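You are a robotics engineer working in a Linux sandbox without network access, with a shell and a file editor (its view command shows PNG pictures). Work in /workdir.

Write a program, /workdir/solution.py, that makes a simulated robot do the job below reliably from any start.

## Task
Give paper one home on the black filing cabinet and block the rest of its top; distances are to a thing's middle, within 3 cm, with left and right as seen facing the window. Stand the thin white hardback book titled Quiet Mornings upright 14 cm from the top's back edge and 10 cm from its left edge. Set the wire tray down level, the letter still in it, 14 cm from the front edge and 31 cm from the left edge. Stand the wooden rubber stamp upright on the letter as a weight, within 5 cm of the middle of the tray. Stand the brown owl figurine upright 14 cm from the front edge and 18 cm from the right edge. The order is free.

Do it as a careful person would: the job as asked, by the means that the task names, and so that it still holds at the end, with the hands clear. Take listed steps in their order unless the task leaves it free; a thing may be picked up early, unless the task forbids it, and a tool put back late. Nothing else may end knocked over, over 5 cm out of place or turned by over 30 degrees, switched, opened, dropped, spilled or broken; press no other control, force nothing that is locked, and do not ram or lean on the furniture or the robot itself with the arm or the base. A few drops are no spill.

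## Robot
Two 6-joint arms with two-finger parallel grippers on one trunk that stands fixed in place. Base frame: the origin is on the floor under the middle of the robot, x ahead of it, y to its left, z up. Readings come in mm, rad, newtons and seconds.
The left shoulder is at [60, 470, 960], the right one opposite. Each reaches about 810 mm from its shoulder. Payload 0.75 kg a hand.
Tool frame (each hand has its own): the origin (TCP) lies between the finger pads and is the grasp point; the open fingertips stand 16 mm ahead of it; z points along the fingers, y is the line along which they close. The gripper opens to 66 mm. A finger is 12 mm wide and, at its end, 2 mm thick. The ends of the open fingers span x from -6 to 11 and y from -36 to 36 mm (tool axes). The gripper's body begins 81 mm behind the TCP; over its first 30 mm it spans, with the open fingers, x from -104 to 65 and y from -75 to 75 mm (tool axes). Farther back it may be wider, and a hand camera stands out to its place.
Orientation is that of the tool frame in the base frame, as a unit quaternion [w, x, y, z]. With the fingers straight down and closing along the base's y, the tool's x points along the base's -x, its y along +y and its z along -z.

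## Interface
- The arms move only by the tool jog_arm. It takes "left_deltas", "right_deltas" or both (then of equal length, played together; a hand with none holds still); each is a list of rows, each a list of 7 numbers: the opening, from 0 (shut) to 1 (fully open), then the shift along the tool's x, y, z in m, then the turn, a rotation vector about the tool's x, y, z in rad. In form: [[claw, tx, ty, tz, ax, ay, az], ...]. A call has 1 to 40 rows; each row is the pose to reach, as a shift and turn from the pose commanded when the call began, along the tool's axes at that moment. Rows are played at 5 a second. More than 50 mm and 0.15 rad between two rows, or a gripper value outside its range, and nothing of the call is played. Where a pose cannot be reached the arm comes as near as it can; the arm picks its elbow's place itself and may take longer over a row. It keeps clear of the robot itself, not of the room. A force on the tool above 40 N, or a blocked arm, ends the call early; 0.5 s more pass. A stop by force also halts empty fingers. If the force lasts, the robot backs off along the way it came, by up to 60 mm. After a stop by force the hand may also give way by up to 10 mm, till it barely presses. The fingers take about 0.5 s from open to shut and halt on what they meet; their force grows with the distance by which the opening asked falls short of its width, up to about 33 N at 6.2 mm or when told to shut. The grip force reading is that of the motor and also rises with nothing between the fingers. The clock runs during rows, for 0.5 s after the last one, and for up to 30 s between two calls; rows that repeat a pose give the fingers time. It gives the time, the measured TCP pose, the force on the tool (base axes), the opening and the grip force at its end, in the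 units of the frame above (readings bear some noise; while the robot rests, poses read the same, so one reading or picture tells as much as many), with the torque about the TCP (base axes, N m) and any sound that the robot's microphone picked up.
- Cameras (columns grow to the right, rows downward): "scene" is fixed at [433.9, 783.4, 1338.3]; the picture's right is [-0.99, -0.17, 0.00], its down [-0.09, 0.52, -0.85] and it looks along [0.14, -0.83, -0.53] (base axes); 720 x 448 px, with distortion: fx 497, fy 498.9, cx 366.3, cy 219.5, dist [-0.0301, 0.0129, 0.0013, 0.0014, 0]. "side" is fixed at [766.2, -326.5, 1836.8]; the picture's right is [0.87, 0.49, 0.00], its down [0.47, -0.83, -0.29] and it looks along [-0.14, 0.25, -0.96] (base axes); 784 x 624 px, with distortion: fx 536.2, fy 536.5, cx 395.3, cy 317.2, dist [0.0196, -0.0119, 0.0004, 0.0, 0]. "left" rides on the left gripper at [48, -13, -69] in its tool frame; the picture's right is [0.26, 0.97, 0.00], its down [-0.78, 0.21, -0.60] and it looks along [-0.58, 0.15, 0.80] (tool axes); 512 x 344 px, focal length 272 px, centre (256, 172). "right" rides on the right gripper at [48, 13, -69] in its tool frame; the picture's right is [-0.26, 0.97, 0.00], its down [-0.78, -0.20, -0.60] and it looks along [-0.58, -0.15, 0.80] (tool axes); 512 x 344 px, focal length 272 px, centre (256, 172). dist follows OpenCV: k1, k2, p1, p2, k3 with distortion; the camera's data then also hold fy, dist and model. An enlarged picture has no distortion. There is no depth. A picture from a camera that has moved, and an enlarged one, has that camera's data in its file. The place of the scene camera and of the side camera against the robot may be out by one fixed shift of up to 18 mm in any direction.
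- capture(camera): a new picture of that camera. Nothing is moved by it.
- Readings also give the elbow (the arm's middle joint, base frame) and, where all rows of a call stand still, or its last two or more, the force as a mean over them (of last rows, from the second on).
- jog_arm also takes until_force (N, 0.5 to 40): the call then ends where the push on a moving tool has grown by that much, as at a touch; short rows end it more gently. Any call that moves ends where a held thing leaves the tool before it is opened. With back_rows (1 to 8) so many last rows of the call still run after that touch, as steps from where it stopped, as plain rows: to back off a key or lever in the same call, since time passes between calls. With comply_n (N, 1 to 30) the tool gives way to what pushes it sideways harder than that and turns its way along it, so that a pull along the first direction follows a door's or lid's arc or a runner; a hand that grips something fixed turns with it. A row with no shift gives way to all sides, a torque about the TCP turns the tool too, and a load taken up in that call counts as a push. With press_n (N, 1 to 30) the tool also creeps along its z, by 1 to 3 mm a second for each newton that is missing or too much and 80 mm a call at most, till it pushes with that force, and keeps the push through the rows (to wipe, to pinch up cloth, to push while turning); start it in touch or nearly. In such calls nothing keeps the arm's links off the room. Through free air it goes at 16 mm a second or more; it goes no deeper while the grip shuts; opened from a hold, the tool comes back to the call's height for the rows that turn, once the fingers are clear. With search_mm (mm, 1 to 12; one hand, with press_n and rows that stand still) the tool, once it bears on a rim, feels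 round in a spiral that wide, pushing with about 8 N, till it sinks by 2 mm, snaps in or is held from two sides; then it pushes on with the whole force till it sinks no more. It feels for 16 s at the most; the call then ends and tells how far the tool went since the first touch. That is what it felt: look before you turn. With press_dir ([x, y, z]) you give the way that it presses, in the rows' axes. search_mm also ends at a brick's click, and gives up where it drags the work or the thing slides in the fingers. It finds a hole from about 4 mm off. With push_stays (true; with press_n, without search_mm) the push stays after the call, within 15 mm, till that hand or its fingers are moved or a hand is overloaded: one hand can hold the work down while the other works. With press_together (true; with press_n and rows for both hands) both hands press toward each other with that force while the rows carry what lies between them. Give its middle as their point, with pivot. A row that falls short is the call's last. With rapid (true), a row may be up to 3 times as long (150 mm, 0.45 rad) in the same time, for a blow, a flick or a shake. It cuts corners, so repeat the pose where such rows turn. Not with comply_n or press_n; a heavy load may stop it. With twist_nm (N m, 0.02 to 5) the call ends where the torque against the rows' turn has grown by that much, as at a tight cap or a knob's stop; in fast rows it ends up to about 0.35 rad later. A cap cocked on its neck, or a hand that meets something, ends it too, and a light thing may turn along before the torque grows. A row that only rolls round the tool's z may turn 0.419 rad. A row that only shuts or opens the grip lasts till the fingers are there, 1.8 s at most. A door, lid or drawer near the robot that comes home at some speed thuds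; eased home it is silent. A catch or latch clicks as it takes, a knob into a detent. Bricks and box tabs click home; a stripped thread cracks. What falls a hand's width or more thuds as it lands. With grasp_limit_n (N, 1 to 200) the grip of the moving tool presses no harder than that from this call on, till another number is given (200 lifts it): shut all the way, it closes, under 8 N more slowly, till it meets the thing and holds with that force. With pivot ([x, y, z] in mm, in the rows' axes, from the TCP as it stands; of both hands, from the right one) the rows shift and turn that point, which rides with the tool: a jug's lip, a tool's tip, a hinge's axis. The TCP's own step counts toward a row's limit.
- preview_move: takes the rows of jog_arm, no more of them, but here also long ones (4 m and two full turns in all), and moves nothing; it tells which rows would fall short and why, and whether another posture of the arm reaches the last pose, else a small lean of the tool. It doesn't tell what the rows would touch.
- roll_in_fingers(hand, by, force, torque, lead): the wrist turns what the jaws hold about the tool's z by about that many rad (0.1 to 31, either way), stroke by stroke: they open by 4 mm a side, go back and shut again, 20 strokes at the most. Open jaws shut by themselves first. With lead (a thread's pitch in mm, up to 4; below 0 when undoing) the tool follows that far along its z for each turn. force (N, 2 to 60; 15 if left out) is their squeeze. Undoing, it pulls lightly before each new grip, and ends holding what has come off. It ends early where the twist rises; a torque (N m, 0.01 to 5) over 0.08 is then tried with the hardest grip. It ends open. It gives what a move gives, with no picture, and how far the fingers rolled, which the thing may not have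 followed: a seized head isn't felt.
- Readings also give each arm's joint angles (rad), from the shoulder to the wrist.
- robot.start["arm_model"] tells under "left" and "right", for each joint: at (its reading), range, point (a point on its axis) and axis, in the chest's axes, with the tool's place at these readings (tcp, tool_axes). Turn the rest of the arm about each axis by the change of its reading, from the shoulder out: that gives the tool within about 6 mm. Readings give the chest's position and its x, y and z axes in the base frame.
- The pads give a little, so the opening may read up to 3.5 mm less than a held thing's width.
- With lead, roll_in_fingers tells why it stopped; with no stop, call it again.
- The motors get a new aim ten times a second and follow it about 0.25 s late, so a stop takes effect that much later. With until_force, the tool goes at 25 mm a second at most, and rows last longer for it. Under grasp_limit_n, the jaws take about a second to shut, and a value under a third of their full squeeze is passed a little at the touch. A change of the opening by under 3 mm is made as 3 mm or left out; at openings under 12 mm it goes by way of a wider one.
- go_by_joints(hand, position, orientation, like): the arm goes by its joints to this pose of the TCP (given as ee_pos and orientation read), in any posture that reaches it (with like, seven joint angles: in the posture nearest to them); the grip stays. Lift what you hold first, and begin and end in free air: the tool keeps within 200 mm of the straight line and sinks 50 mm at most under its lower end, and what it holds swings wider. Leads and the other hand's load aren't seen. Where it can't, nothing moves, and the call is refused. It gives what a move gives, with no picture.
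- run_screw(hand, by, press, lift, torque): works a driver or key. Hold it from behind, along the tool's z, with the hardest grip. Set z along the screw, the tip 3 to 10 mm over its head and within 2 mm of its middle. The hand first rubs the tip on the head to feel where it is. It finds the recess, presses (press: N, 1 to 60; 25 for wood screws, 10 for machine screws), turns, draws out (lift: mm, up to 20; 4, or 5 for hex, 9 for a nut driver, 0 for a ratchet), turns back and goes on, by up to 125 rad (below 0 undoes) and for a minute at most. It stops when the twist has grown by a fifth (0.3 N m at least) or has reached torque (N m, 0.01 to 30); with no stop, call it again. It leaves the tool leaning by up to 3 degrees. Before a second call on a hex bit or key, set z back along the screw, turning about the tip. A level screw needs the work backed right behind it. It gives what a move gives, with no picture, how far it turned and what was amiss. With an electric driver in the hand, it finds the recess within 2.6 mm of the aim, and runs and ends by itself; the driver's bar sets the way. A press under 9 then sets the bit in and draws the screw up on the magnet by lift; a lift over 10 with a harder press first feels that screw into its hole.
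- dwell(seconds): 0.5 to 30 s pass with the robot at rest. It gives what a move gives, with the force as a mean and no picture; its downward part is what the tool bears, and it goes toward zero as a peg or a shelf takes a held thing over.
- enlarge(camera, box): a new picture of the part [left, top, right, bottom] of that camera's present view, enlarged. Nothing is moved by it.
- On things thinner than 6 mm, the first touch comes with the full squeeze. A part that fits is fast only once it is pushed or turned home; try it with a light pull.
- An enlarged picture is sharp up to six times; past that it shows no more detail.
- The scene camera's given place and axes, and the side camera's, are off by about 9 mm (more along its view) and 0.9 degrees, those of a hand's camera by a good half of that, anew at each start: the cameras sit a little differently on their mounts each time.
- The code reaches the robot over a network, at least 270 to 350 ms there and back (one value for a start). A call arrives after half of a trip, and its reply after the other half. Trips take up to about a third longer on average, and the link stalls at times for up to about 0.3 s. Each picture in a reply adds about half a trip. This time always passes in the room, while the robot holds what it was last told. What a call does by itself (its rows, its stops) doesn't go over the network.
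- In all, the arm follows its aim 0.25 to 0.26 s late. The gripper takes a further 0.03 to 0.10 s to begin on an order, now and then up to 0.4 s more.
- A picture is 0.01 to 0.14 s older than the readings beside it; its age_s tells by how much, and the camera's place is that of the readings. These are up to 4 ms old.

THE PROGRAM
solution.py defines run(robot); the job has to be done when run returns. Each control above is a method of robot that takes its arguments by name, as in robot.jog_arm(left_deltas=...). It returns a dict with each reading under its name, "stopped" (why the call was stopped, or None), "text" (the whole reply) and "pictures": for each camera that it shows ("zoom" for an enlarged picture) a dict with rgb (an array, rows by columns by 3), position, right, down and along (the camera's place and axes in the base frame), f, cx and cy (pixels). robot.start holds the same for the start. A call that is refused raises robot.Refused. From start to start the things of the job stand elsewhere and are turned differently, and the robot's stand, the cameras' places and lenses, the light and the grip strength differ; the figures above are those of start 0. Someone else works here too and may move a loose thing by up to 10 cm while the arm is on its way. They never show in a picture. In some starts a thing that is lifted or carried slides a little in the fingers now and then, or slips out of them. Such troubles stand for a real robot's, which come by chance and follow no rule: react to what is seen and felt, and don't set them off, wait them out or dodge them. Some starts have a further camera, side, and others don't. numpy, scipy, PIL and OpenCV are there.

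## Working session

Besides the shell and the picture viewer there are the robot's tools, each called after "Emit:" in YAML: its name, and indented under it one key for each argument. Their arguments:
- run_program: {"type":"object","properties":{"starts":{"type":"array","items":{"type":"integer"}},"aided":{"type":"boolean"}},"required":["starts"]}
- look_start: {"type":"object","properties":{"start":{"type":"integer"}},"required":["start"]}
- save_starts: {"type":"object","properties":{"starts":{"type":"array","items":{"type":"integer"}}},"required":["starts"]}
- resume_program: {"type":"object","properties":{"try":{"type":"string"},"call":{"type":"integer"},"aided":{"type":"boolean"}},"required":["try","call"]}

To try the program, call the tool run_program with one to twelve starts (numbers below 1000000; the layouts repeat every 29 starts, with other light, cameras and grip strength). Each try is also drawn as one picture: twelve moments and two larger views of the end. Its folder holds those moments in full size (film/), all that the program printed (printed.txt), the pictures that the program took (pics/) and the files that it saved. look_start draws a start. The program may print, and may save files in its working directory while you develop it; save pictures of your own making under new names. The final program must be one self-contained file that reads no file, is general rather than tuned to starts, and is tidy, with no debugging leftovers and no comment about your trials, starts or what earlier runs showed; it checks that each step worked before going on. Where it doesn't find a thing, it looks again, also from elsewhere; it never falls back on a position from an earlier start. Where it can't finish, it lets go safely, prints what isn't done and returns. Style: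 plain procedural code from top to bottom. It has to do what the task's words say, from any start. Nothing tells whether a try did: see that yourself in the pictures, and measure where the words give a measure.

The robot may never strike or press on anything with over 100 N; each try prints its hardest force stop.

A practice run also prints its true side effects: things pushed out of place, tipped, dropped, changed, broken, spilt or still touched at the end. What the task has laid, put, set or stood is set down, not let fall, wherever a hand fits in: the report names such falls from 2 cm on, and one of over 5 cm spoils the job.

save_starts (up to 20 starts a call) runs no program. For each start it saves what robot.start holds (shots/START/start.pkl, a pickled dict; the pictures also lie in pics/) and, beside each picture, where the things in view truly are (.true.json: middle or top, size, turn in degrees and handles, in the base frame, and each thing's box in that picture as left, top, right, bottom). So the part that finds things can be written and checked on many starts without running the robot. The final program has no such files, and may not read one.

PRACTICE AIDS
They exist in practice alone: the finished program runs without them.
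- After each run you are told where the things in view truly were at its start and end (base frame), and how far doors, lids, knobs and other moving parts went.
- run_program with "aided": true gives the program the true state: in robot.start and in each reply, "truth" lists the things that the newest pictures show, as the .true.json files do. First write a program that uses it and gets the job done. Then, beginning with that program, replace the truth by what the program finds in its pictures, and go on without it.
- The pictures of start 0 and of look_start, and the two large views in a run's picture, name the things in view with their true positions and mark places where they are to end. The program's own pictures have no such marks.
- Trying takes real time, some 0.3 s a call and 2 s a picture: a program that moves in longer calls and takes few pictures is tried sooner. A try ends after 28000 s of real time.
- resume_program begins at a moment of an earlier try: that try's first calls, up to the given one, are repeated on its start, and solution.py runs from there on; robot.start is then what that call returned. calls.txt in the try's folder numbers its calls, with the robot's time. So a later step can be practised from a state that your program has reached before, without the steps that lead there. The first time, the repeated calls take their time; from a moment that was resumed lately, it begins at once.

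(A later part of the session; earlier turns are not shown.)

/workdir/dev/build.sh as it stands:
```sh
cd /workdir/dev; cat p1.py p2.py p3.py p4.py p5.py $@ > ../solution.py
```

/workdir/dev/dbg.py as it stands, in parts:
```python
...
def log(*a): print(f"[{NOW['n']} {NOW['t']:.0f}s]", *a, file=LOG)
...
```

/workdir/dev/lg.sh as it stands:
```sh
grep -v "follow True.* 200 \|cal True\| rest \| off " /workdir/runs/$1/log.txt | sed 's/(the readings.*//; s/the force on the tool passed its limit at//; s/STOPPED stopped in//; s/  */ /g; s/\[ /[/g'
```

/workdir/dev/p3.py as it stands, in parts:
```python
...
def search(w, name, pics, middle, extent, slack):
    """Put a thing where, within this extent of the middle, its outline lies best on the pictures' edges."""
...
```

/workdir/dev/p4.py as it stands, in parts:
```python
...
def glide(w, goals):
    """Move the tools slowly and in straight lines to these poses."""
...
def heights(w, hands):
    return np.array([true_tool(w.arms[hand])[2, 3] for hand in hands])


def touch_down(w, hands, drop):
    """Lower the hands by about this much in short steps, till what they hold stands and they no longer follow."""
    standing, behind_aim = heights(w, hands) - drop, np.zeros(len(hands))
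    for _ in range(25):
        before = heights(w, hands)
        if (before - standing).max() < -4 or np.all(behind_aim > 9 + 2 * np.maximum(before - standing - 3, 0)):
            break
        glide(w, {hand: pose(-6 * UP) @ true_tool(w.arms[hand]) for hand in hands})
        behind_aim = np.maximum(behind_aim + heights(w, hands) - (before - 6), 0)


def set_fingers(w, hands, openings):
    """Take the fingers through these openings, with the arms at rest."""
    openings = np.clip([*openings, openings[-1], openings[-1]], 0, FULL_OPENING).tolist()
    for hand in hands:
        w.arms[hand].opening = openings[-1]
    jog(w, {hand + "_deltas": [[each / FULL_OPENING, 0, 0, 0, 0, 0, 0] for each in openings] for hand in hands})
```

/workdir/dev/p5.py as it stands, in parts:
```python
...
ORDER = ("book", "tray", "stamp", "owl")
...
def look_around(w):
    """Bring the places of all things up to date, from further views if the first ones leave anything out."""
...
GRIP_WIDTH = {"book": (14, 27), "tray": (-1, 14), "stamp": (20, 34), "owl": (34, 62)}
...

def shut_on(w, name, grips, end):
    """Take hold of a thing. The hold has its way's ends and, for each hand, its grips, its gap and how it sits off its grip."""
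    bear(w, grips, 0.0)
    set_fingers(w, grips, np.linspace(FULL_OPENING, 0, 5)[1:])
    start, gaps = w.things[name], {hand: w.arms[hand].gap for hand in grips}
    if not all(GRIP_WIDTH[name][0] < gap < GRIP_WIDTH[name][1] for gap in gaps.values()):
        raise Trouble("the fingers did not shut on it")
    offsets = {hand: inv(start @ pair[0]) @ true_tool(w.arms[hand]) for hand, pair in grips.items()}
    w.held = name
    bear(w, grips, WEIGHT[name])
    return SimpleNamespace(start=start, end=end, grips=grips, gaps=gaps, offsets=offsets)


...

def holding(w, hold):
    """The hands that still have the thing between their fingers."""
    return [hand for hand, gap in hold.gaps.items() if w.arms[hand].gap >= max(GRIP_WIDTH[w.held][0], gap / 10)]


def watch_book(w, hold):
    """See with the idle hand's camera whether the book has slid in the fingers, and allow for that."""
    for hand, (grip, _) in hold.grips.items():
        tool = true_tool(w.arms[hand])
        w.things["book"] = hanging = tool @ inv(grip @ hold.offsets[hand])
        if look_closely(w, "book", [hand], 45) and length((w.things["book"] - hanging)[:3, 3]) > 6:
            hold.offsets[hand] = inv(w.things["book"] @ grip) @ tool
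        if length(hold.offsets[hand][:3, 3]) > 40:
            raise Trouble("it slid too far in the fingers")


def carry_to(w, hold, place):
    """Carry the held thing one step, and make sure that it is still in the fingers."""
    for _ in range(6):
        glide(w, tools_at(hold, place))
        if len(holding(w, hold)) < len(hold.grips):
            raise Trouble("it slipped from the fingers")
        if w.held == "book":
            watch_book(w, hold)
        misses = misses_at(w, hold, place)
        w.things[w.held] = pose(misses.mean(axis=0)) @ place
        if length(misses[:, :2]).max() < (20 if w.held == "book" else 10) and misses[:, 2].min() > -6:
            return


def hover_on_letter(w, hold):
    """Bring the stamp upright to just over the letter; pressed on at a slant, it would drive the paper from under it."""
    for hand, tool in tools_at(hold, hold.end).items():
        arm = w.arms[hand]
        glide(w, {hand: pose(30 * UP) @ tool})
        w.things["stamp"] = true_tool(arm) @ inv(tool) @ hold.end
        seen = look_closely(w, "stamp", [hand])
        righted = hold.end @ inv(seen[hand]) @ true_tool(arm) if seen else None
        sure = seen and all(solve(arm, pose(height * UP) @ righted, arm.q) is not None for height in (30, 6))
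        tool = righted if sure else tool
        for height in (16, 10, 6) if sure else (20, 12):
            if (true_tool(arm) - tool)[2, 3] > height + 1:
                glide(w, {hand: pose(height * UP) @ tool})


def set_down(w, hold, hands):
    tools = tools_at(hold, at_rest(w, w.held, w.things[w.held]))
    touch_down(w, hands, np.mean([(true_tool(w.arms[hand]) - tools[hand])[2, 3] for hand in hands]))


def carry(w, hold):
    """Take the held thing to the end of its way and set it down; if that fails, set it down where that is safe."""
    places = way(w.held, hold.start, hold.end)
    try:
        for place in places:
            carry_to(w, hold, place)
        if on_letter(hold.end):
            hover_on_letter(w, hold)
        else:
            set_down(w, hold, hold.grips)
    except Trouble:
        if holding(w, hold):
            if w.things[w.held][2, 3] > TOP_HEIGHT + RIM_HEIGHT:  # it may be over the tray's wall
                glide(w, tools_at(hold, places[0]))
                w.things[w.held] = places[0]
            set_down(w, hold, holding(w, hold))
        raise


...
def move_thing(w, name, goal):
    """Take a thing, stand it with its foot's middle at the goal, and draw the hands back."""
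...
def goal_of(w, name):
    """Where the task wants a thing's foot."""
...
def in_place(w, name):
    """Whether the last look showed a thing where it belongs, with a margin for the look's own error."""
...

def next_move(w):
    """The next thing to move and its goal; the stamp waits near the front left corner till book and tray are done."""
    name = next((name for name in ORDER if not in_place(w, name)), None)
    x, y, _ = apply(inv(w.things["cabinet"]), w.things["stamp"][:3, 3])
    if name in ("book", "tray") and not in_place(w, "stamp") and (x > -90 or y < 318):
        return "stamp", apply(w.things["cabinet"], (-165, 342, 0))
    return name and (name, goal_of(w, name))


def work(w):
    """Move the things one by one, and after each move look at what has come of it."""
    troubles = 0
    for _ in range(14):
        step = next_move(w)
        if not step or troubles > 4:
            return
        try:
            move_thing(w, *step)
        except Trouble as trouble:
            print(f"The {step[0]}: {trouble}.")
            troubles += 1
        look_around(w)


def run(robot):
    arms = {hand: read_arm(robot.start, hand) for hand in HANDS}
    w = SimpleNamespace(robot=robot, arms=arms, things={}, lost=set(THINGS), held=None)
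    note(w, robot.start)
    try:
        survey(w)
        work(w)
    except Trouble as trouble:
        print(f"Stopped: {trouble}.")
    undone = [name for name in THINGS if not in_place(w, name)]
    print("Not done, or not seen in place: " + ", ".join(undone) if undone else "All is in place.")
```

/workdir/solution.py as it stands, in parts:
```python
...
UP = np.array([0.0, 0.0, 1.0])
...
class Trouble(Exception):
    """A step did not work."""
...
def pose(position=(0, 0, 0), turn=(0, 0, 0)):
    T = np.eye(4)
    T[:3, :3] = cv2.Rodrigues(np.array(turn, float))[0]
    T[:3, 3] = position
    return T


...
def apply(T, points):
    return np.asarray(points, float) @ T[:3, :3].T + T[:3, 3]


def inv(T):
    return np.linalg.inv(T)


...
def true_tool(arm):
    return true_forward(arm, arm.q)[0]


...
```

```bash
cd /workdir/dev; python - <<'E'
s=open('p4.py').read()
old=s[s.index('def touch_down'):s.index('def set_fingers')]
new='''def touch_down(w, hands, drop):
    """Lower each hand by about this much in short steps, till what it holds stands and it no longer follows."""
    standing, behind_aim = heights(w, hands) - drop, np.zeros(len(hands))
    for _ in range(25):
        before = heights(w, hands)
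        going = (before - standing > -4) & (behind_aim <= 9 + 2 * np.maximum(before - standing - 3, 0))
        if not going.any():
            return
        glide(w, {hand: pose(-6 * UP) @ true_tool(w.arms[hand]) for hand, goes in zip(hands, going) if goes})
        behind_aim = np.maximum(behind_aim + heights(w, hands) - (before - 6 * going), 0)


'''
open('p4.py','w').write(s.replace(old,new))
s=open('p5.py').read()
def rep(a,b):
    global s
    assert s.count(a)==1,a
    s=s.replace(a,b)
rep('''    """Take hold of a thing. The hold has its way's ends and, for each hand, its grips, its gap and how it sits off its grip."""
''','''    """Take hold of a thing. The hold has its way's ends and, for each hand, its grips and how it sits off its grip."""
''')
rep('''    start, gaps = w.things[name], {hand: w.arms[hand].gap for hand in grips}
    if not all(GRIP_WIDTH[name][0] < gap < GRIP_WIDTH[name][1] for gap in gaps.values()):
        raise Trouble("the fingers did not shut on it")
    offsets = {hand: inv(start @ pair[0]) @ true_tool(w.arms[hand]) for hand, pair in grips.items()}
''','''    if not all(grasps(w, hand, name) for hand in grips):
        raise Trouble("the fingers did not shut on it")
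    offsets = {hand: inv(w.things[name] @ pair[0]) @ true_tool(w.arms[hand]) for hand, pair in grips.items()}
''')
rep("SimpleNamespace(start=start, end=end, grips=grips, gaps=gaps, offsets=offsets)","SimpleNamespace(start=w.things[name], end=end, grips=grips, offsets=offsets)")
rep(s[s.index('def holding'):s.index('def watch_book')],'')
rep('def shut_on','''def grasps(w, hand, name):
    """Whether the hand's opening is that of a grip on this thing."""
    return GRIP_WIDTH[name][0] < w.arms[hand].gap < GRIP_WIDTH[name][1]


def shut_on''')
rep("        if len(holding(w, hold)) < len(hold.grips):","        if not all(grasps(w, hand, w.held) for hand in hold.grips):")
rep('''    except Trouble:
        if holding(w, hold):
''','''    except Trouble as trouble:
        hands = [hand for hand in hold.grips if grasps(w, hand, w.held)]
        if w.held == "tray":  # its wire is too thin to show in the opening, but the robot tells which hand has lost it
            hands = [hand for hand in hands if f"({hand} hand): the held thing left" not in str(trouble)]
        if hands:
''')
rep("set_down(w, hold, holding(w, hold))","set_down(w, hold, hands)")
rep("for height in (30, 6))","for height in (30, 8))")
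rep("(16, 10, 6) if sure else (20, 12)","(18, 12, 8) if sure else (20, 13)")
rep(s[s.index('def next_move'):s.index('def run(')],'''def next_move(w, names):
    """The next of these things to move and its goal; the stamp waits near the front left corner till book and tray are done."""
    undone = [name for name in names if not in_place(w, name)]
    x, y, _ = apply(inv(w.things["cabinet"]), w.things["stamp"][:3, 3])
    if "stamp" in undone[1:] and (x > -90 or y < 318):
        return "stamp", apply(w.things["cabinet"], (-165, 342, 0))
    return undone and (undone[0], goal_of(w, undone[0]))


def work(w):
    """Move the things one by one, and after each move look at what has come of it. Each has only so many tries."""
    tries = {"book": 4, "tray": 5, "stamp": 6, "owl": 5}
    while step := next_move(w, [name for name in ORDER if tries[name]]):
        tries[step[0]] -= 1
        try:
            move_thing(w, *step)
        except Trouble as trouble:
            print(f"The {step[0]}: {trouble}.")
        look_around(w)


''')
open('p5.py','w').write(s)
E
sh build.sh dbg.py; python -m pyflakes ../solution.py 2>/dev/null | head; python --version
```

```text
Python 3.13.15
```

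Emit:
run_program:
  starts: [84,71,68,74,70,100,101,102]
  aided: true

```text
start 84: the program ran to its end; ended at 531 s after 216 calls; force stops 1, the hardest at 40 N; side effects: none; picture: runs/024_start84/film.png
truly, at the start (base frame, mm): hardback book middle [683.0, 79.0, 903.0], turned -90.0 degrees; filing cabinet top top [590.0, -95.0, 780.0], turned -90.0 degrees; wire letter tray middle [485.0, -265.0, 818.0], turned -89.0 degrees; rubber stamp middle [371.0, 237.0, 819.0], turned 35.0 degrees; wire letter tray top [485.0, -264.0, 784.0], turned -89.0 degrees; owl figurine middle [807.0, -362.0, 831.0], turned -164.0 degrees; letter middle [482.0, -264.0, 784.0], its own corners [[376.0, -405.0, 784.0], [592.0, -402.0, 784.0], [588.0, -123.0, 785.0], [372.0, -126.0, 784.0]], 100% lying open
truly, at the end (base frame, mm): hardback book middle [706.0, 198.0, 903.0], turned -68.0 degrees; filing cabinet top top [590.0, -95.0, 780.0], turned -90.0 degrees; wire letter tray middle [482.0, -7.0, 818.0], turned -90.0 degrees; rubber stamp middle [484.0, -10.0, 823.0], turned 29.0 degrees; wire letter tray top [482.0, -6.0, 784.0], turned -90.0 degrees; owl figurine middle [474.0, -303.0, 831.0], turned -175.0 degrees
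truly, parts that move: seventh blind slat turns from 0 (shut) to 85 (open) degrees: 0 at the start, 0 to 0 on the way, 0 at the end; eighth blind slat turns from 0 (shut) to 85 (open) degrees: 0 at the start, 0 to 0 on the way, 0 at the end; sixth blind slat turns from 0 (shut) to 85 (open) degrees: 0 at the start, 0 to 0 on the way, 0 at the end; ninth blind slat turns from 0 (shut) to 85 (open) degrees: 0 at the start, 0 to 0 on the way, 0 at the end; fifth blind slat turns from 0 (shut) to 85 (open) degrees: 0 at the start, 0 to 0 on the way, 0 at the end; fourth blind slat turns from 0 (shut) to 85 (open) degrees: 0 at the start, 0 to 0 on the way, 0 at the end; third blind slat turns from 0 (shut) to 85 (open) degrees: 0 at the start, 0 to 0 on the way, 0 at the end; second blind slat turns from 0 (shut) to 85 (open) degrees: 0 at the start, 0 to 0 on the way, 0 at the end
The owl: it was not where it had been seen.
All is in place.

start 71: the program ran to its end; ended at 593 s after 242 calls; force stops 1, the hardest at 40 N; side effects: none; picture: runs/024_start71/film.png
truly, at the start (base frame, mm): hardback book middle [733.0, 179.0, 903.0], turned -90.0 degrees; filing cabinet top top [640.0, 5.0, 780.0], turned -90.0 degrees; wire letter tray middle [528.0, -261.0, 818.0], turned -89.0 degrees; rubber stamp middle [438.0, 308.0, 819.0], turned -126.0 degrees; wire letter tray top [528.0, -260.0, 784.0], turned -89.0 degrees; owl figurine middle [779.0, -221.0, 831.0], turned -8.0 degrees; mouse mat middle [393.0, 742.0, 784.0], turned -90.0 degrees; stylus middle [288.0, 749.0, 781.0], turned -90.0 degrees; computer mouse middle [427.0, 719.0, 796.0], turned -106.0 degrees; small eraser middle [274.0, 740.0, 780.0], turned -88.0 degrees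; mouse wheel middle [450.0, 712.0, 803.0], turned to 0.0 degrees (shut 0.0, open 360.0); memory stick middle [301.0, 827.0, 782.0], turned -86.0 degrees; pad plus key middle [412.0, 930.0, 795.0], slid to -0.0 (shut 0.0, open 1.0); pad minus key middle [434.0, 931.0, 795.0], slid to -0.0 (shut 0.0, open 1.0); pad equals key middle [412.0, 949.0, 795.0], slid to -0.0 (shut 0.0, open 1.0); pad star key middle [455.0, 932.0, 795.0], slid to -0.0 (shut 0.0, open 1.0)
truly, at the end (base frame, mm): hardback book middle [755.0, 299.0, 903.0], turned -71.0 degrees; filing cabinet top top [640.0, 5.0, 780.0], turned -90.0 degrees; wire letter tray middle [530.0, 87.0, 818.0], turned -90.0 degrees; rubber stamp middle [527.0, 91.0, 823.0], turned -131.0 degrees; wire letter tray top [530.0, 87.0, 784.0], turned -90.0 degrees; owl figurine middle [523.0, -208.0, 831.0], turned -23.0 degrees
truly, parts that move: mouse wheel turns from 0 (shut) to 360 (open) degrees: 0 at the start, 0 to 0 on the way, 0 at the end; pad plus key slides from 0 (shut) to 1 (open) mm: -0 at the start, -0 to -0 on the way, -0 at the end; pad minus key slides from 0 (shut) to 1 (open) mm: -0 at the start, -0 to -0 on the way, -0 at the end; pad equals key slides from 0 (shut) to 1 (open) mm: -0 at the start, -0 to -0 on the way, -0 at the end; pad star key slides from 0 (shut) to 1 (open) mm: -0 at the start, -0 to -0 on the way, -0 at the end; sixth blind slat turns from 0 (shut) to 85 (open) degrees: 0 at the start, 0 to 0 on the way, 0 at the end; fifth blind slat turns from 0 (shut) to 85 (open) degrees: 0 at the start, 0 to 0 on the way, 0 at the end; seventh blind slat turns from 0 (shut) to 85 (open) degrees: 0 at the start, 0 to 0 on the way, 0 at the end
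All is in place.

start 68: the program ran to its end; ended at 482 s after 202 calls; force stops 1, the hardest at 40 N; side effects: none; picture: runs/024_start68/film.png
truly, at the start (base frame, mm): hardback book middle [733.0, 129.0, 903.0], turned -90.0 degrees; filing cabinet top top [640.0, -45.0, 780.0], turned -90.0 degrees; wire letter tray middle [497.0, -167.0, 818.0], turned -89.0 degrees; rubber stamp middle [442.0, 277.0, 819.0], turned -6.0 degrees; wire letter tray top [497.0, -166.0, 784.0], turned -89.0 degrees; owl figurine middle [782.0, -268.0, 831.0], turned 15.0 degrees; letter middle [494.0, -166.0, 784.0], its own corners [[388.0, -307.0, 784.0], [604.0, -304.0, 784.0], [600.0, -25.0, 785.0], [384.0, -28.0, 784.0]], 100% lying open
truly, at the end (base frame, mm): hardback book middle [757.0, 248.0, 903.0], turned -72.0 degrees; filing cabinet top top [640.0, -45.0, 780.0], turned -90.0 degrees; wire letter tray middle [533.0, 44.0, 818.0], turned -91.0 degrees; rubber stamp middle [531.0, 41.0, 823.0], turned -23.0 degrees; wire letter tray top [533.0, 45.0, 784.0], turned -91.0 degrees; owl figurine middle [524.0, -259.0, 831.0], turned 23.0 degrees
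truly, parts that move: sixth blind slat turns from 0 (shut) to 85 (open) degrees: 0 at the start, 0 to 0 on the way, 0 at the end; fifth blind slat turns from 0 (shut) to 85 (open) degrees: 0 at the start, 0 to 0 on the way, 0 at the end; seventh blind slat turns from 0 (shut) to 85 (open) degrees: 0 at the start, 0 to 0 on the way, 0 at the end; fourth blind slat turns from 0 (shut) to 85 (open) degrees: 0 at the start, 0 to 0 on the way, 0 at the end; eighth blind slat turns from 0 (shut) to 85 (open) degrees: 0 at the start, 0 to 0 on the way, 0 at the end; third blind slat turns from 0 (shut) to 85 (open) degrees: 0 at the start, 0 to 0 on the way, 0 at the end; second blind slat turns from 0 (shut) to 85 (open) degrees: 0 at the start, 0 to 0 on the way, 0 at the end; first blind slat turns from 0 (shut) to 85 (open) degrees: 0 at the start, 0 to 0 on the way, 0 at the end
All is in place.

start 74: the program ran to its end; ended at 470 s after 199 calls; force stops 1, the hardest at 40 N; side effects: none; picture: runs/024_start74/film.png
truly, at the start (base frame, mm): hardback book middle [683.0, 129.0, 903.0], turned -90.0 degrees; filing cabinet top top [590.0, -45.0, 780.0], turned -90.0 degrees; wire letter tray middle [448.0, -301.0, 818.0], turned -89.0 degrees; rubber stamp middle [365.0, 279.0, 819.0], turned 95.0 degrees; wire letter tray top [448.0, -300.0, 784.0], turned -89.0 degrees; owl figurine middle [801.0, -284.0, 831.0], turned 143.0 degrees; mouse wheel middle [400.0, 662.0, 803.0], turned to 0.0 degrees (shut 0.0, open 360.0); computer mouse middle [377.0, 669.0, 796.0], turned -106.0 degrees; mouse mat middle [343.0, 692.0, 784.0], turned -90.0 degrees; stylus middle [238.0, 699.0, 781.0], turned -90.0 degrees; small eraser middle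 [224.0, 690.0, 780.0], turned -88.0 degrees; memory stick middle [251.0, 777.0, 782.0], turned -86.0 degrees; drinking glass middle [546.0, 746.0, 840.0], turned -90.0 degrees; pad plus key middle [362.0, 880.0, 795.0], slid to -0.0 (shut 0.0, open 1.0); pad minus key middle [384.0, 881.0, 795.0], slid to -0.0 (shut 0.0, open 1.0); pad star key middle [405.0, 882.0, 795.0], slid to -0.0 (shut 0.0, open 1.0)
truly, at the end (base frame, mm): hardback book middle [707.0, 247.0, 903.0], turned -68.0 degrees; filing cabinet top top [590.0, -45.0, 780.0], turned -90.0 degrees; wire letter tray middle [481.0, 37.0, 818.0], turned -90.0 degrees; rubber stamp middle [478.0, 43.0, 823.0], turned 105.0 degrees; wire letter tray top [481.0, 38.0, 784.0], turned -90.0 degrees; owl figurine middle [475.0, -261.0, 831.0], turned 133.0 degrees
truly, parts that move: mouse wheel turns from 0 (shut) to 360 (open) degrees: 0 at the start, 0 to 0 on the way, 0 at the end; pad plus key slides from 0 (shut) to 1 (open) mm: -0 at the start, -0 to -0 on the way, -0 at the end; pad minus key slides from 0 (shut) to 1 (open) mm: -0 at the start, -0 to -0 on the way, -0 at the end; pad star key slides from 0 (shut) to 1 (open) mm: -0 at the start, -0 to -0 on the way, -0 at the end; seventh blind slat turns from 0 (shut) to 85 (open) degrees: 0 at the start, 0 to 0 on the way, 0 at the end; eighth blind slat turns from 0 (shut) to 85 (open) degrees: 0 at the start, 0 to 0 on the way, 0 at the end; sixth blind slat turns from 0 (shut) to 85 (open) degrees: 0 at the start, 0 to 0 on the way, 0 at the end; ninth blind slat turns from 0 (shut) to 85 (open) degrees: 0 at the start, 0 to 0 on the way, 0 at the end
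All is in place.

start 70: the program ran to its end; ended at 585 s after 240 calls; force stops 1, the hardest at 40 N; side effects: none; picture: runs/024_start70/film.png
truly, at the start (base frame, mm): hardback book middle [683.0, 79.0, 903.0], turned -90.0 degrees; filing cabinet top top [590.0, -95.0, 780.0], turned -90.0 degrees; wire letter tray middle [445.0, -245.0, 818.0], turned -89.0 degrees; rubber stamp middle [514.0, 162.0, 819.0], turned 92.0 degrees; wire letter tray top [445.0, -244.0, 784.0], turned -89.0 degrees; owl figurine middle [791.0, -320.0, 831.0], turned -15.0 degrees; letter middle [442.0, -244.0, 784.0], its own corners [[336.0, -385.0, 784.0], [552.0, -382.0, 784.0], [547.0, -103.0, 785.0], [332.0, -107.0, 784.0]], 100% lying open; mouse wheel middle [400.0, 612.0, 803.0], turned to 0.0 degrees (shut 0.0, open 360.0); computer mouse middle [377.0, 619.0, 796.0], turned -106.0 degrees; mouse mat middle [343.0, 642.0, 784.0], turned -90.0 degrees; drinking glass middle [546.0, 696.0, 840.0], turned -90.0 degrees; memory stick middle [251.0, 727.0, 782.0], turned -86.0 degrees; pad plus key middle [363.0, 830.0, 795.0], slid to -0.0 (shut 0.0, open 1.0); stylus middle [238.0, 649.0, 781.0], turned -90.0 degrees; pad minus key middle [384.0, 830.0, 795.0], slid to -0.0 (shut 0.0, open 1.0); pad star key middle [405.0, 831.0, 795.0], slid to -0.0 (shut 0.0, open 1.0)
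truly, at the end (base frame, mm): hardback book middle [705.0, 200.0, 903.0], turned -68.0 degrees; filing cabinet top top [590.0, -95.0, 780.0], turned -90.0 degrees; wire letter tray middle [480.0, -7.0, 818.0], turned -91.0 degrees; rubber stamp middle [479.0, -12.0, 823.0], turned 82.0 degrees; wire letter tray top [479.0, -6.0, 784.0], turned -91.0 degrees; owl figurine middle [476.0, -308.0, 831.0], turned -28.0 degrees
truly, parts that move: mouse wheel turns from 0 (shut) to 360 (open) degrees: 0 at the start, 0 to 0 on the way, 0 at the end; pad plus key slides from 0 (shut) to 1 (open) mm: -0 at the start, -0 to -0 on the way, -0 at the end; pad minus key slides from 0 (shut) to 1 (open) mm: -0 at the start, -0 to -0 on the way, -0 at the end; pad star key slides from 0 (shut) to 1 (open) mm: -0 at the start, -0 to -0 on the way, -0 at the end; seventh blind slat turns from 0 (shut) to 85 (open) degrees: 0 at the start, 0 to 0 on the way, 0 at the end; eighth blind slat turns from 0 (shut) to 85 (open) degrees: 0 at the start, 0 to 0 on the way, 0 at the end; sixth blind slat turns from 0 (shut) to 85 (open) degrees: 0 at the start, 0 to 0 on the way, 0 at the end; ninth blind slat turns from 0 (shut) to 85 (open) degrees: 0 at the start, 0 to 0 on the way, 0 at the end
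All is in place.

start 100: the program ran to its end; ended at 585 s after 244 calls; force stops 1, the hardest at 40 N; side effects: none; picture: runs/024_start100/film.png
truly, at the start (base frame, mm): hardback book middle [733.0, 179.0, 903.0], turned -90.0 degrees; filing cabinet top top [640.0, 5.0, 780.0], turned -90.0 degrees; wire letter tray middle [528.0, -261.0, 818.0], turned -89.0 degrees; rubber stamp middle [438.0, 308.0, 819.0], turned -126.0 degrees; wire letter tray top [528.0, -260.0, 784.0], turned -89.0 degrees; owl figurine middle [779.0, -221.0, 831.0], turned -8.0 degrees; letter middle [525.0, -260.0, 784.0], its own corners [[419.0, -402.0, 784.0], [635.0, -398.0, 784.0], [630.0, -119.0, 785.0], [415.0, -123.0, 784.0]], 100% lying open
truly, at the end (base frame, mm): hardback book middle [761.0, 297.0, 903.0], turned -73.0 degrees; filing cabinet top top [640.0, 5.0, 780.0], turned -90.0 degrees; wire letter tray middle [531.0, 88.0, 818.0], turned -90.0 degrees; rubber stamp middle [527.0, 90.0, 823.0], turned -115.0 degrees; wire letter tray top [531.0, 88.0, 784.0], turned -90.0 degrees; owl figurine middle [525.0, -207.0, 831.0], turned -20.0 degrees
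truly, parts that move: sixth blind slat turns from 0 (shut) to 85 (open) degrees: 0 at the start, 0 to 0 on the way, 0 at the end; fifth blind slat turns from 0 (shut) to 85 (open) degrees: 0 at the start, 0 to 0 on the way, 0 at the end; seventh blind slat turns from 0 (shut) to 85 (open) degrees: 0 at the start, 0 to 0 on the way, 0 at the end; fourth blind slat turns from 0 (shut) to 85 (open) degrees: 0 at the start, 0 to 0 on the way, 0 at the end; eighth blind slat turns from 0 (shut) to 85 (open) degrees: 0 at the start, 0 to 0 on the way, 0 at the end; upper file drawer slides from 0 (shut) to 360 (open) mm: 0 at the start, 0 to 0 on the way, 0 at the end; third blind slat turns from 0 (shut) to 85 (open) degrees: 0 at the start, 0 to 0 on the way, 0 at the end; second blind slat turns from 0 (shut) to 85 (open) degrees: 0 at the start, 0 to 0 on the way, 0 at the end
All is in place.

start 101: the program ran to its end; ended at 440 s after 194 calls; force stops 0; side effects: none; picture: runs/024_start101/film.png
truly, at the start (base frame, mm): hardback book middle [733.0, 129.0, 903.0], turned -90.0 degrees; filing cabinet top top [640.0, -45.0, 780.0], turned -90.0 degrees; wire letter tray middle [528.0, -121.0, 818.0], turned -89.0 degrees; rubber stamp middle [437.0, 310.0, 819.0], turned 0.0 degrees; wire letter tray top [528.0, -120.0, 784.0], turned -89.0 degrees; owl figurine middle [718.0, -341.0, 831.0], turned 43.0 degrees; letter middle [525.0, -120.0, 784.0], its own corners [[419.0, -261.0, 784.0], [635.0, -258.0, 784.0], [631.0, 21.0, 785.0], [415.0, 18.0, 784.0]], 100% lying open
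truly, at the end (base frame, mm): hardback book middle [760.0, 242.0, 903.0], turned -72.0 degrees; filing cabinet top top [640.0, -45.0, 780.0], turned -90.0 degrees; wire letter tray middle [530.0, 40.0, 818.0], turned -90.0 degrees; rubber stamp middle [529.0, 41.0, 823.0], turned -19.0 degrees; wire letter tray top [529.0, 40.0, 784.0], turned -90.0 degrees; owl figurine middle [525.0, -258.0, 831.0], turned 55.0 degrees
truly, parts that move: sixth blind slat turns from 0 (shut) to 85 (open) degrees: 0 at the start, 0 to 0 on the way, 0 at the end; seventh blind slat turns from 0 (shut) to 85 (open) degrees: 0 at the start, 0 to 0 on the way, 0 at the end; fifth blind slat turns from 0 (shut) to 85 (open) degrees: 0 at the start, 0 to 0 on the way, 0 at the end; eighth blind slat turns from 0 (shut) to 85 (open) degrees: 0 at the start, 0 to 0 on the way, 0 at the end; fourth blind slat turns from 0 (shut) to 85 (open) degrees: 0 at the start, 0 to 0 on the way, 0 at the end; third blind slat turns from 0 (shut) to 85 (open) degrees: 0 at the start, 0 to 0 on the way, 0 at the end; second blind slat turns from 0 (shut) to 85 (open) degrees: 0 at the start, 0 to 0 on the way, 0 at the end; first blind slat turns from 0 (shut) to 85 (open) degrees: 0 at the start, 0 to 0 on the way, 0 at the end
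All is in place.

start 102: the program ran to its end; ended at 541 s after 234 calls; force stops 1, the hardest at 40 N; side effects: none; picture: runs/024_start102/film.png
truly, at the start (base frame, mm): hardback book middle [683.0, 129.0, 903.0], turned -90.0 degrees; filing cabinet top top [590.0, -45.0, 780.0], turned -90.0 degrees; wire letter tray middle [457.0, -129.0, 818.0], turned -89.0 degrees; rubber stamp middle [446.0, 227.0, 819.0], turned 57.0 degrees; wire letter tray top [457.0, -128.0, 784.0], turned -89.0 degrees; owl figurine middle [790.0, -384.0, 831.0], turned 113.0 degrees; letter middle [454.0, -128.0, 784.0], its own corners [[348.0, -269.0, 784.0], [564.0, -266.0, 784.0], [560.0, 13.0, 785.0], [344.0, 9.0, 784.0]], 100% lying open
truly, at the end (base frame, mm): hardback book middle [706.0, 246.0, 903.0], turned -71.0 degrees; filing cabinet top top [590.0, -45.0, 780.0], turned -90.0 degrees; wire letter tray middle [479.0, 42.0, 818.0], turned -90.0 degrees; rubber stamp middle [477.0, 42.0, 823.0], turned 73.0 degrees; wire letter tray top [479.0, 43.0, 784.0], turned -90.0 degrees; owl figurine middle [474.0, -260.0, 831.0], turned 108.0 degrees
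truly, parts that move: seventh blind slat turns from 0 (shut) to 85 (open) degrees: 0 at the start, 0 to 0 on the way, 0 at the end; eighth blind slat turns from 0 (shut) to 85 (open) degrees: 0 at the start, 0 to 0 on the way, 0 at the end; sixth blind slat turns from 0 (shut) to 85 (open) degrees: 0 at the start, 0 to 0 on the way, 0 at the end; ninth blind slat turns from 0 (shut) to 85 (open) degrees: 0 at the start, 0 to 0 on the way, 0 at the end; fifth blind slat turns from 0 (shut) to 85 (open) degrees: 0 at the start, 0 to 0 on the way, 0 at the end; fourth blind slat turns from 0 (shut) to 85 (open) degrees: 0 at the start, 0 to 0 on the way, 0 at the end; third blind slat turns from 0 (shut) to 85 (open) degrees: 0 at the start, 0 to 0 on the way, 0 at the end; second blind slat turns from 0 (shut) to 85 (open) degrees: 0 at the start, 0 to 0 on the way, 0 at the end
All is in place.
```

```bash
cd /workdir/dev; ls ../runs/024_start84; cat ../runs/024_start84/printed.txt; for s in 84 71 68 74 70 100 102; do echo == $s; sh lg.sh 024_start$s | grep -B2 -A2 "row " | cut -c1-170; done
```

```text
calls.txt
film
film.png
log.txt
pics
pics.pkl
printed.txt
solution.py
The owl: it was not where it had been seen.
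All is in place.
== 84
[184 457s] glide [7.7 0.9 -1.7]
[185 457s] way owl r [808.8 -284.3 877.7] gap 44.2 F [-20 0 8] @185 [809 -281 845] yaw -161.0 z [794 896] tilt 0
[186 460s] row 6 (right hand): 40 N 
[188 466s] glide [-0.1 -1. -5.1]
[189 466s] way owl r [691.7 -293.8 874.3] gap 44.2 F [18 5 -14] @189 [691 -290 841] yaw -166.0 z [790 892] tilt 1
== 71
[209 518s] glide [8.9 2.6 0. ]
[210 518s] way owl r [792.1 -212.6 880.8] gap 43.8 F [-19 -3 9] @210 [788 -220 846] yaw -8.0 z [795 897] tilt 0
[211 520s] row 5 (right hand): 40 N 
[213 526s] glide [-0.2 -1. -6.8]
[214 528s] glide [3.9 3. 0.4]
== 68
[169 408s] glide [7.3 1.8 2.1]
[170 408s] way owl r [787.8 -268.6 883. ] gap 44.6 F [-14 -3 0] @170 [790 -266 850] yaw 14.0 z [798 901] tilt 1
[171 410s] row 5 (right hand): 40 N 
[173 416s] glide [-0.4 -0.5 -9.1]
[174 418s] glide [6.3 2.8 1.8]
== 74
[166 396s] glide [5.2 2.7 1.6]
[167 396s] way owl r [798.2 -276.6 882.9] gap 45.0 F [-17 -5 3] @167 [807 -281 847] yaw 143.0 z [796 899] tilt 1
[168 398s] row 5 (right hand): 40 N 
[170 405s] glide [1.1 -3.1 -6.2]
[171 407s] glide [3.9 2. 2.6]
== 70
[207 508s] glide [6.6 0.8 -1. ]
[208 508s] way owl r [801.9 -322.8 881.2] gap 44.2 F [-11 -1 -3] @208 [797 -319 847] yaw -15.0 z [795 899] tilt 1
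[209 510s] row 6 (right hand): 40 N 
[211 517s] glide [-0.1 -1.3 -6.9]
[212 519s] glide [-0.2 -0.3 1.8]
== 100
[211 511s] glide [6.3 2.3 -2.8]
[212 511s] way owl r [785.7 -212.1 881.1] gap 45.6 F [-16 -2 5] @212 [785 -218 843] yaw -7.0 z [792 895] tilt 0
[213 513s] row 5 (right hand): 40 N 
[215 519s] glide [0.2 -0.5 -6.9]
[216 522s] glide [4.5 2.3 -0.4]
== 102
[202 474s] glide [5.4 1. 1.2]
[203 474s] way owl r [794.1 -384.7 876.5] gap 44.5 F [-17 -3 0] @203 [795 -383 848] yaw 111.0 z [797 899] tilt 0
[204 476s] row 5 (right hand): 40 N 
[206 483s] glide [-0.5 -2.3 -9.5]
[207 485s] glide [6.1 1.3 3.1]
```

```bash
cd /workdir/dev; cat > sm.py <<'E'
# one line per run: true errors against the goals + notable events
import pickle,sys,glob,re,numpy as np
for r in sorted(glob.glob('../runs/'+sys.argv[1])):
    D=pickle.load(open(r+'/pics.pkl','rb')); T=D['pics'][-1]['truth']; L=open(r+'/log.txt').read().split('\n')
    c=np.array(T['filing cabinet top_t']['top'][:2]); P=lambda k:np.array(T[k]['centre'][:2])
    e=[np.hypot(*(P(k)-g)) for k,g in (('hardback book',c+(115,295)),('wire letter tray',c+(-115,85)),('rubber stamp',P('wire letter tray')),('owl figurine',c+(-115,-215)))]
    ev=[]
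    for l in L:
        n=l[1:].split(' ')[0]
        if 'left the' in l and 'STOPPED' in l: ev.append(n+':LEFT')
        elif 'STOPPED' in l: ev.append(n+':stop')
        if 'SOUND' in l: ev.append(n+':'+l[l.index('SOUND'):][:60])
        m=re.search(r'(close|follow|cal) False (\w+)',l)
        if m: ev.append(f'{n}:{m[1]}-{m[2]}')
        if 'Traceback' in l: ev.append('CRASH')
    sl=[np.hypot(*np.float64(re.search(r'\[\s*([-\d.]+)\s+([-\d.]+)\s+([-\d.]+)',l[l.index('offs'):]).group(1,3))) for l in L if ' offs ' in l]
    def minsup(n,kind): 
        v=[float(re.search(r' (\d\.\d\d) \d+',l)[1]) for l in L if f'{kind} True {n}' in l]; return '%2.0f'%(100*min(v)) if v else '--'
    print(r[8:].ljust(15),'err',*['%2.0f'%x for x in e],'let',np.int32(P('letter')-P('wire letter tray')),'bookslide %.0f'%max(sl,default=0),'| follow',*[minsup(n,'follow') for n in ('book','tray','letter','stamp','owl')],'close',*[minsup(n,'close') for n in ('book','tray','stamp','owl')],'|',*ev)
E
python sm.py '019_*'; python sm.py '020_*' | cut -c1-170; python sm.py '024_*'
```

```text
019_start31     err  8  3  4  3 let [-3 13] bookslide 38 | follow 92 87 98 85 96 close 82 77 64 78 | 87:LEFT
019_start32     err  8 10  4  4 let [ 10 -10] bookslide 1 | follow 85 80 97 70 92 close 90 83 83 66 | 126:LEFT 250:stop
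019_start39     err  4  7  3  6 let [  4 -24] bookslide 4 | follow 91 86 97 86 92 close 90 79 76 65 | 169:stop
019_start41     err  2  6  4  2 let [-1 -3] bookslide 3 | follow 93 92 100 77 93 close 87 79 61 56 | 158:close-stamp 195:close-stamp
019_start42     err  6  8  1  4 let [-2  3] bookslide 17 | follow 92 86 100 88 87 close 85 73 68 73 | 211:stop
019_start43     err  0  4  4  3 let [-6  0] bookslide 3 | follow 92 91 99 83 96 close 85 75 79 79 |
019_start45     err  1  2  4  1 let [-3  0] bookslide 4 | follow 95 90 98 77 97 close 87 75 85 66 | 90:LEFT 160:stop
019_start55     err  4  5  3  4 let [-4  2] bookslide 4 | follow 93 90 100 66 95 close 76 68 68 66 | 191:follow-stamp 200:follow-stamp 212:follow-stamp 262:follow-stamp 271:follow-stamp 283:follow-stamp 292:follow-stamp 304:follow-stamp
020_start29     err  2  8  4  4 let [-7 11] bookslide 5 | follow 90 91 95 94 96 close 89 77 75 85 |
020_start35     err 10  4  2  6 let [3 6] bookslide 5 | follow 93 93 98 97 97 close 86 80 66 76 |
020_start48     err  2  5  3  2 let [12 -4] bookslide 5 | follow 92 81 98 95 96 close 86 84 68 74 |
020_start50     err  6  4  3  3 let [-3  1] bookslide 5 | follow 92 94 100 96 94 close 91 79 71 80 |
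020_start58     err  2  4 18  4 let [-9  0] bookslide 4 | follow 94 93 98 98 97 close 86 73 73 84 | 204:close-owl
020_start61     err  2 10  1  2 let [-2  0] bookslide 1 | follow 88 91 100 89 96 close 83 83 81 67 | 217:stop
020_start71     err  1  9  5  6 let [-1 -7] bookslide 6 | follow 90 84 97 93 90 close 86 69 66 53 | 250:stop
020_start84     err  6  9 46 336 let [-8 -3] bookslide 13 | follow 94 91 98 93 98 close 83 74 69 -- | 156:follow-stamp 165:follow-stamp 177:follow-stamp 186:follow-stamp 
024_start100    err  7  6  4  3 let [-4 -3] bookslide 1 | follow 90 89 100 96 91 close 86 70 77 71 | 213:stop
024_start101    err  9  5  1  2 let [-1  0] bookslide 3 | follow 92 90 97 95 97 close 88 75 88 81 |
024_start102    err  4  4  2  1 let [ 1 -2] bookslide 5 | follow 94 92 99 93 99 close 87 79 65 70 | 204:stop
024_start68     err  3  9  4  1 let [-5 -2] bookslide 4 | follow 89 88 98 94 87 close 87 73 82 68 | 171:stop
024_start70     err  0  6  5  2 let [-2 -1] bookslide 5 | follow 92 90 99 83 92 close 86 85 79 53 | 209:stop
024_start71     err  1  6  5  3 let [-7  4] bookslide 3 | follow 91 84 97 94 91 close 89 67 72 68 | 211:stop
024_start74     err  4  7  7  1 let [-1 20] bookslide 3 | follow 94 91 79 83 97 close 84 77 80 70 | 168:stop
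024_start84     err  2  8  4  7 let [-1  2] bookslide 4 | follow 94 92 98 95 96 close 90 68 76 63 | 158:close-owl 186:stop
```

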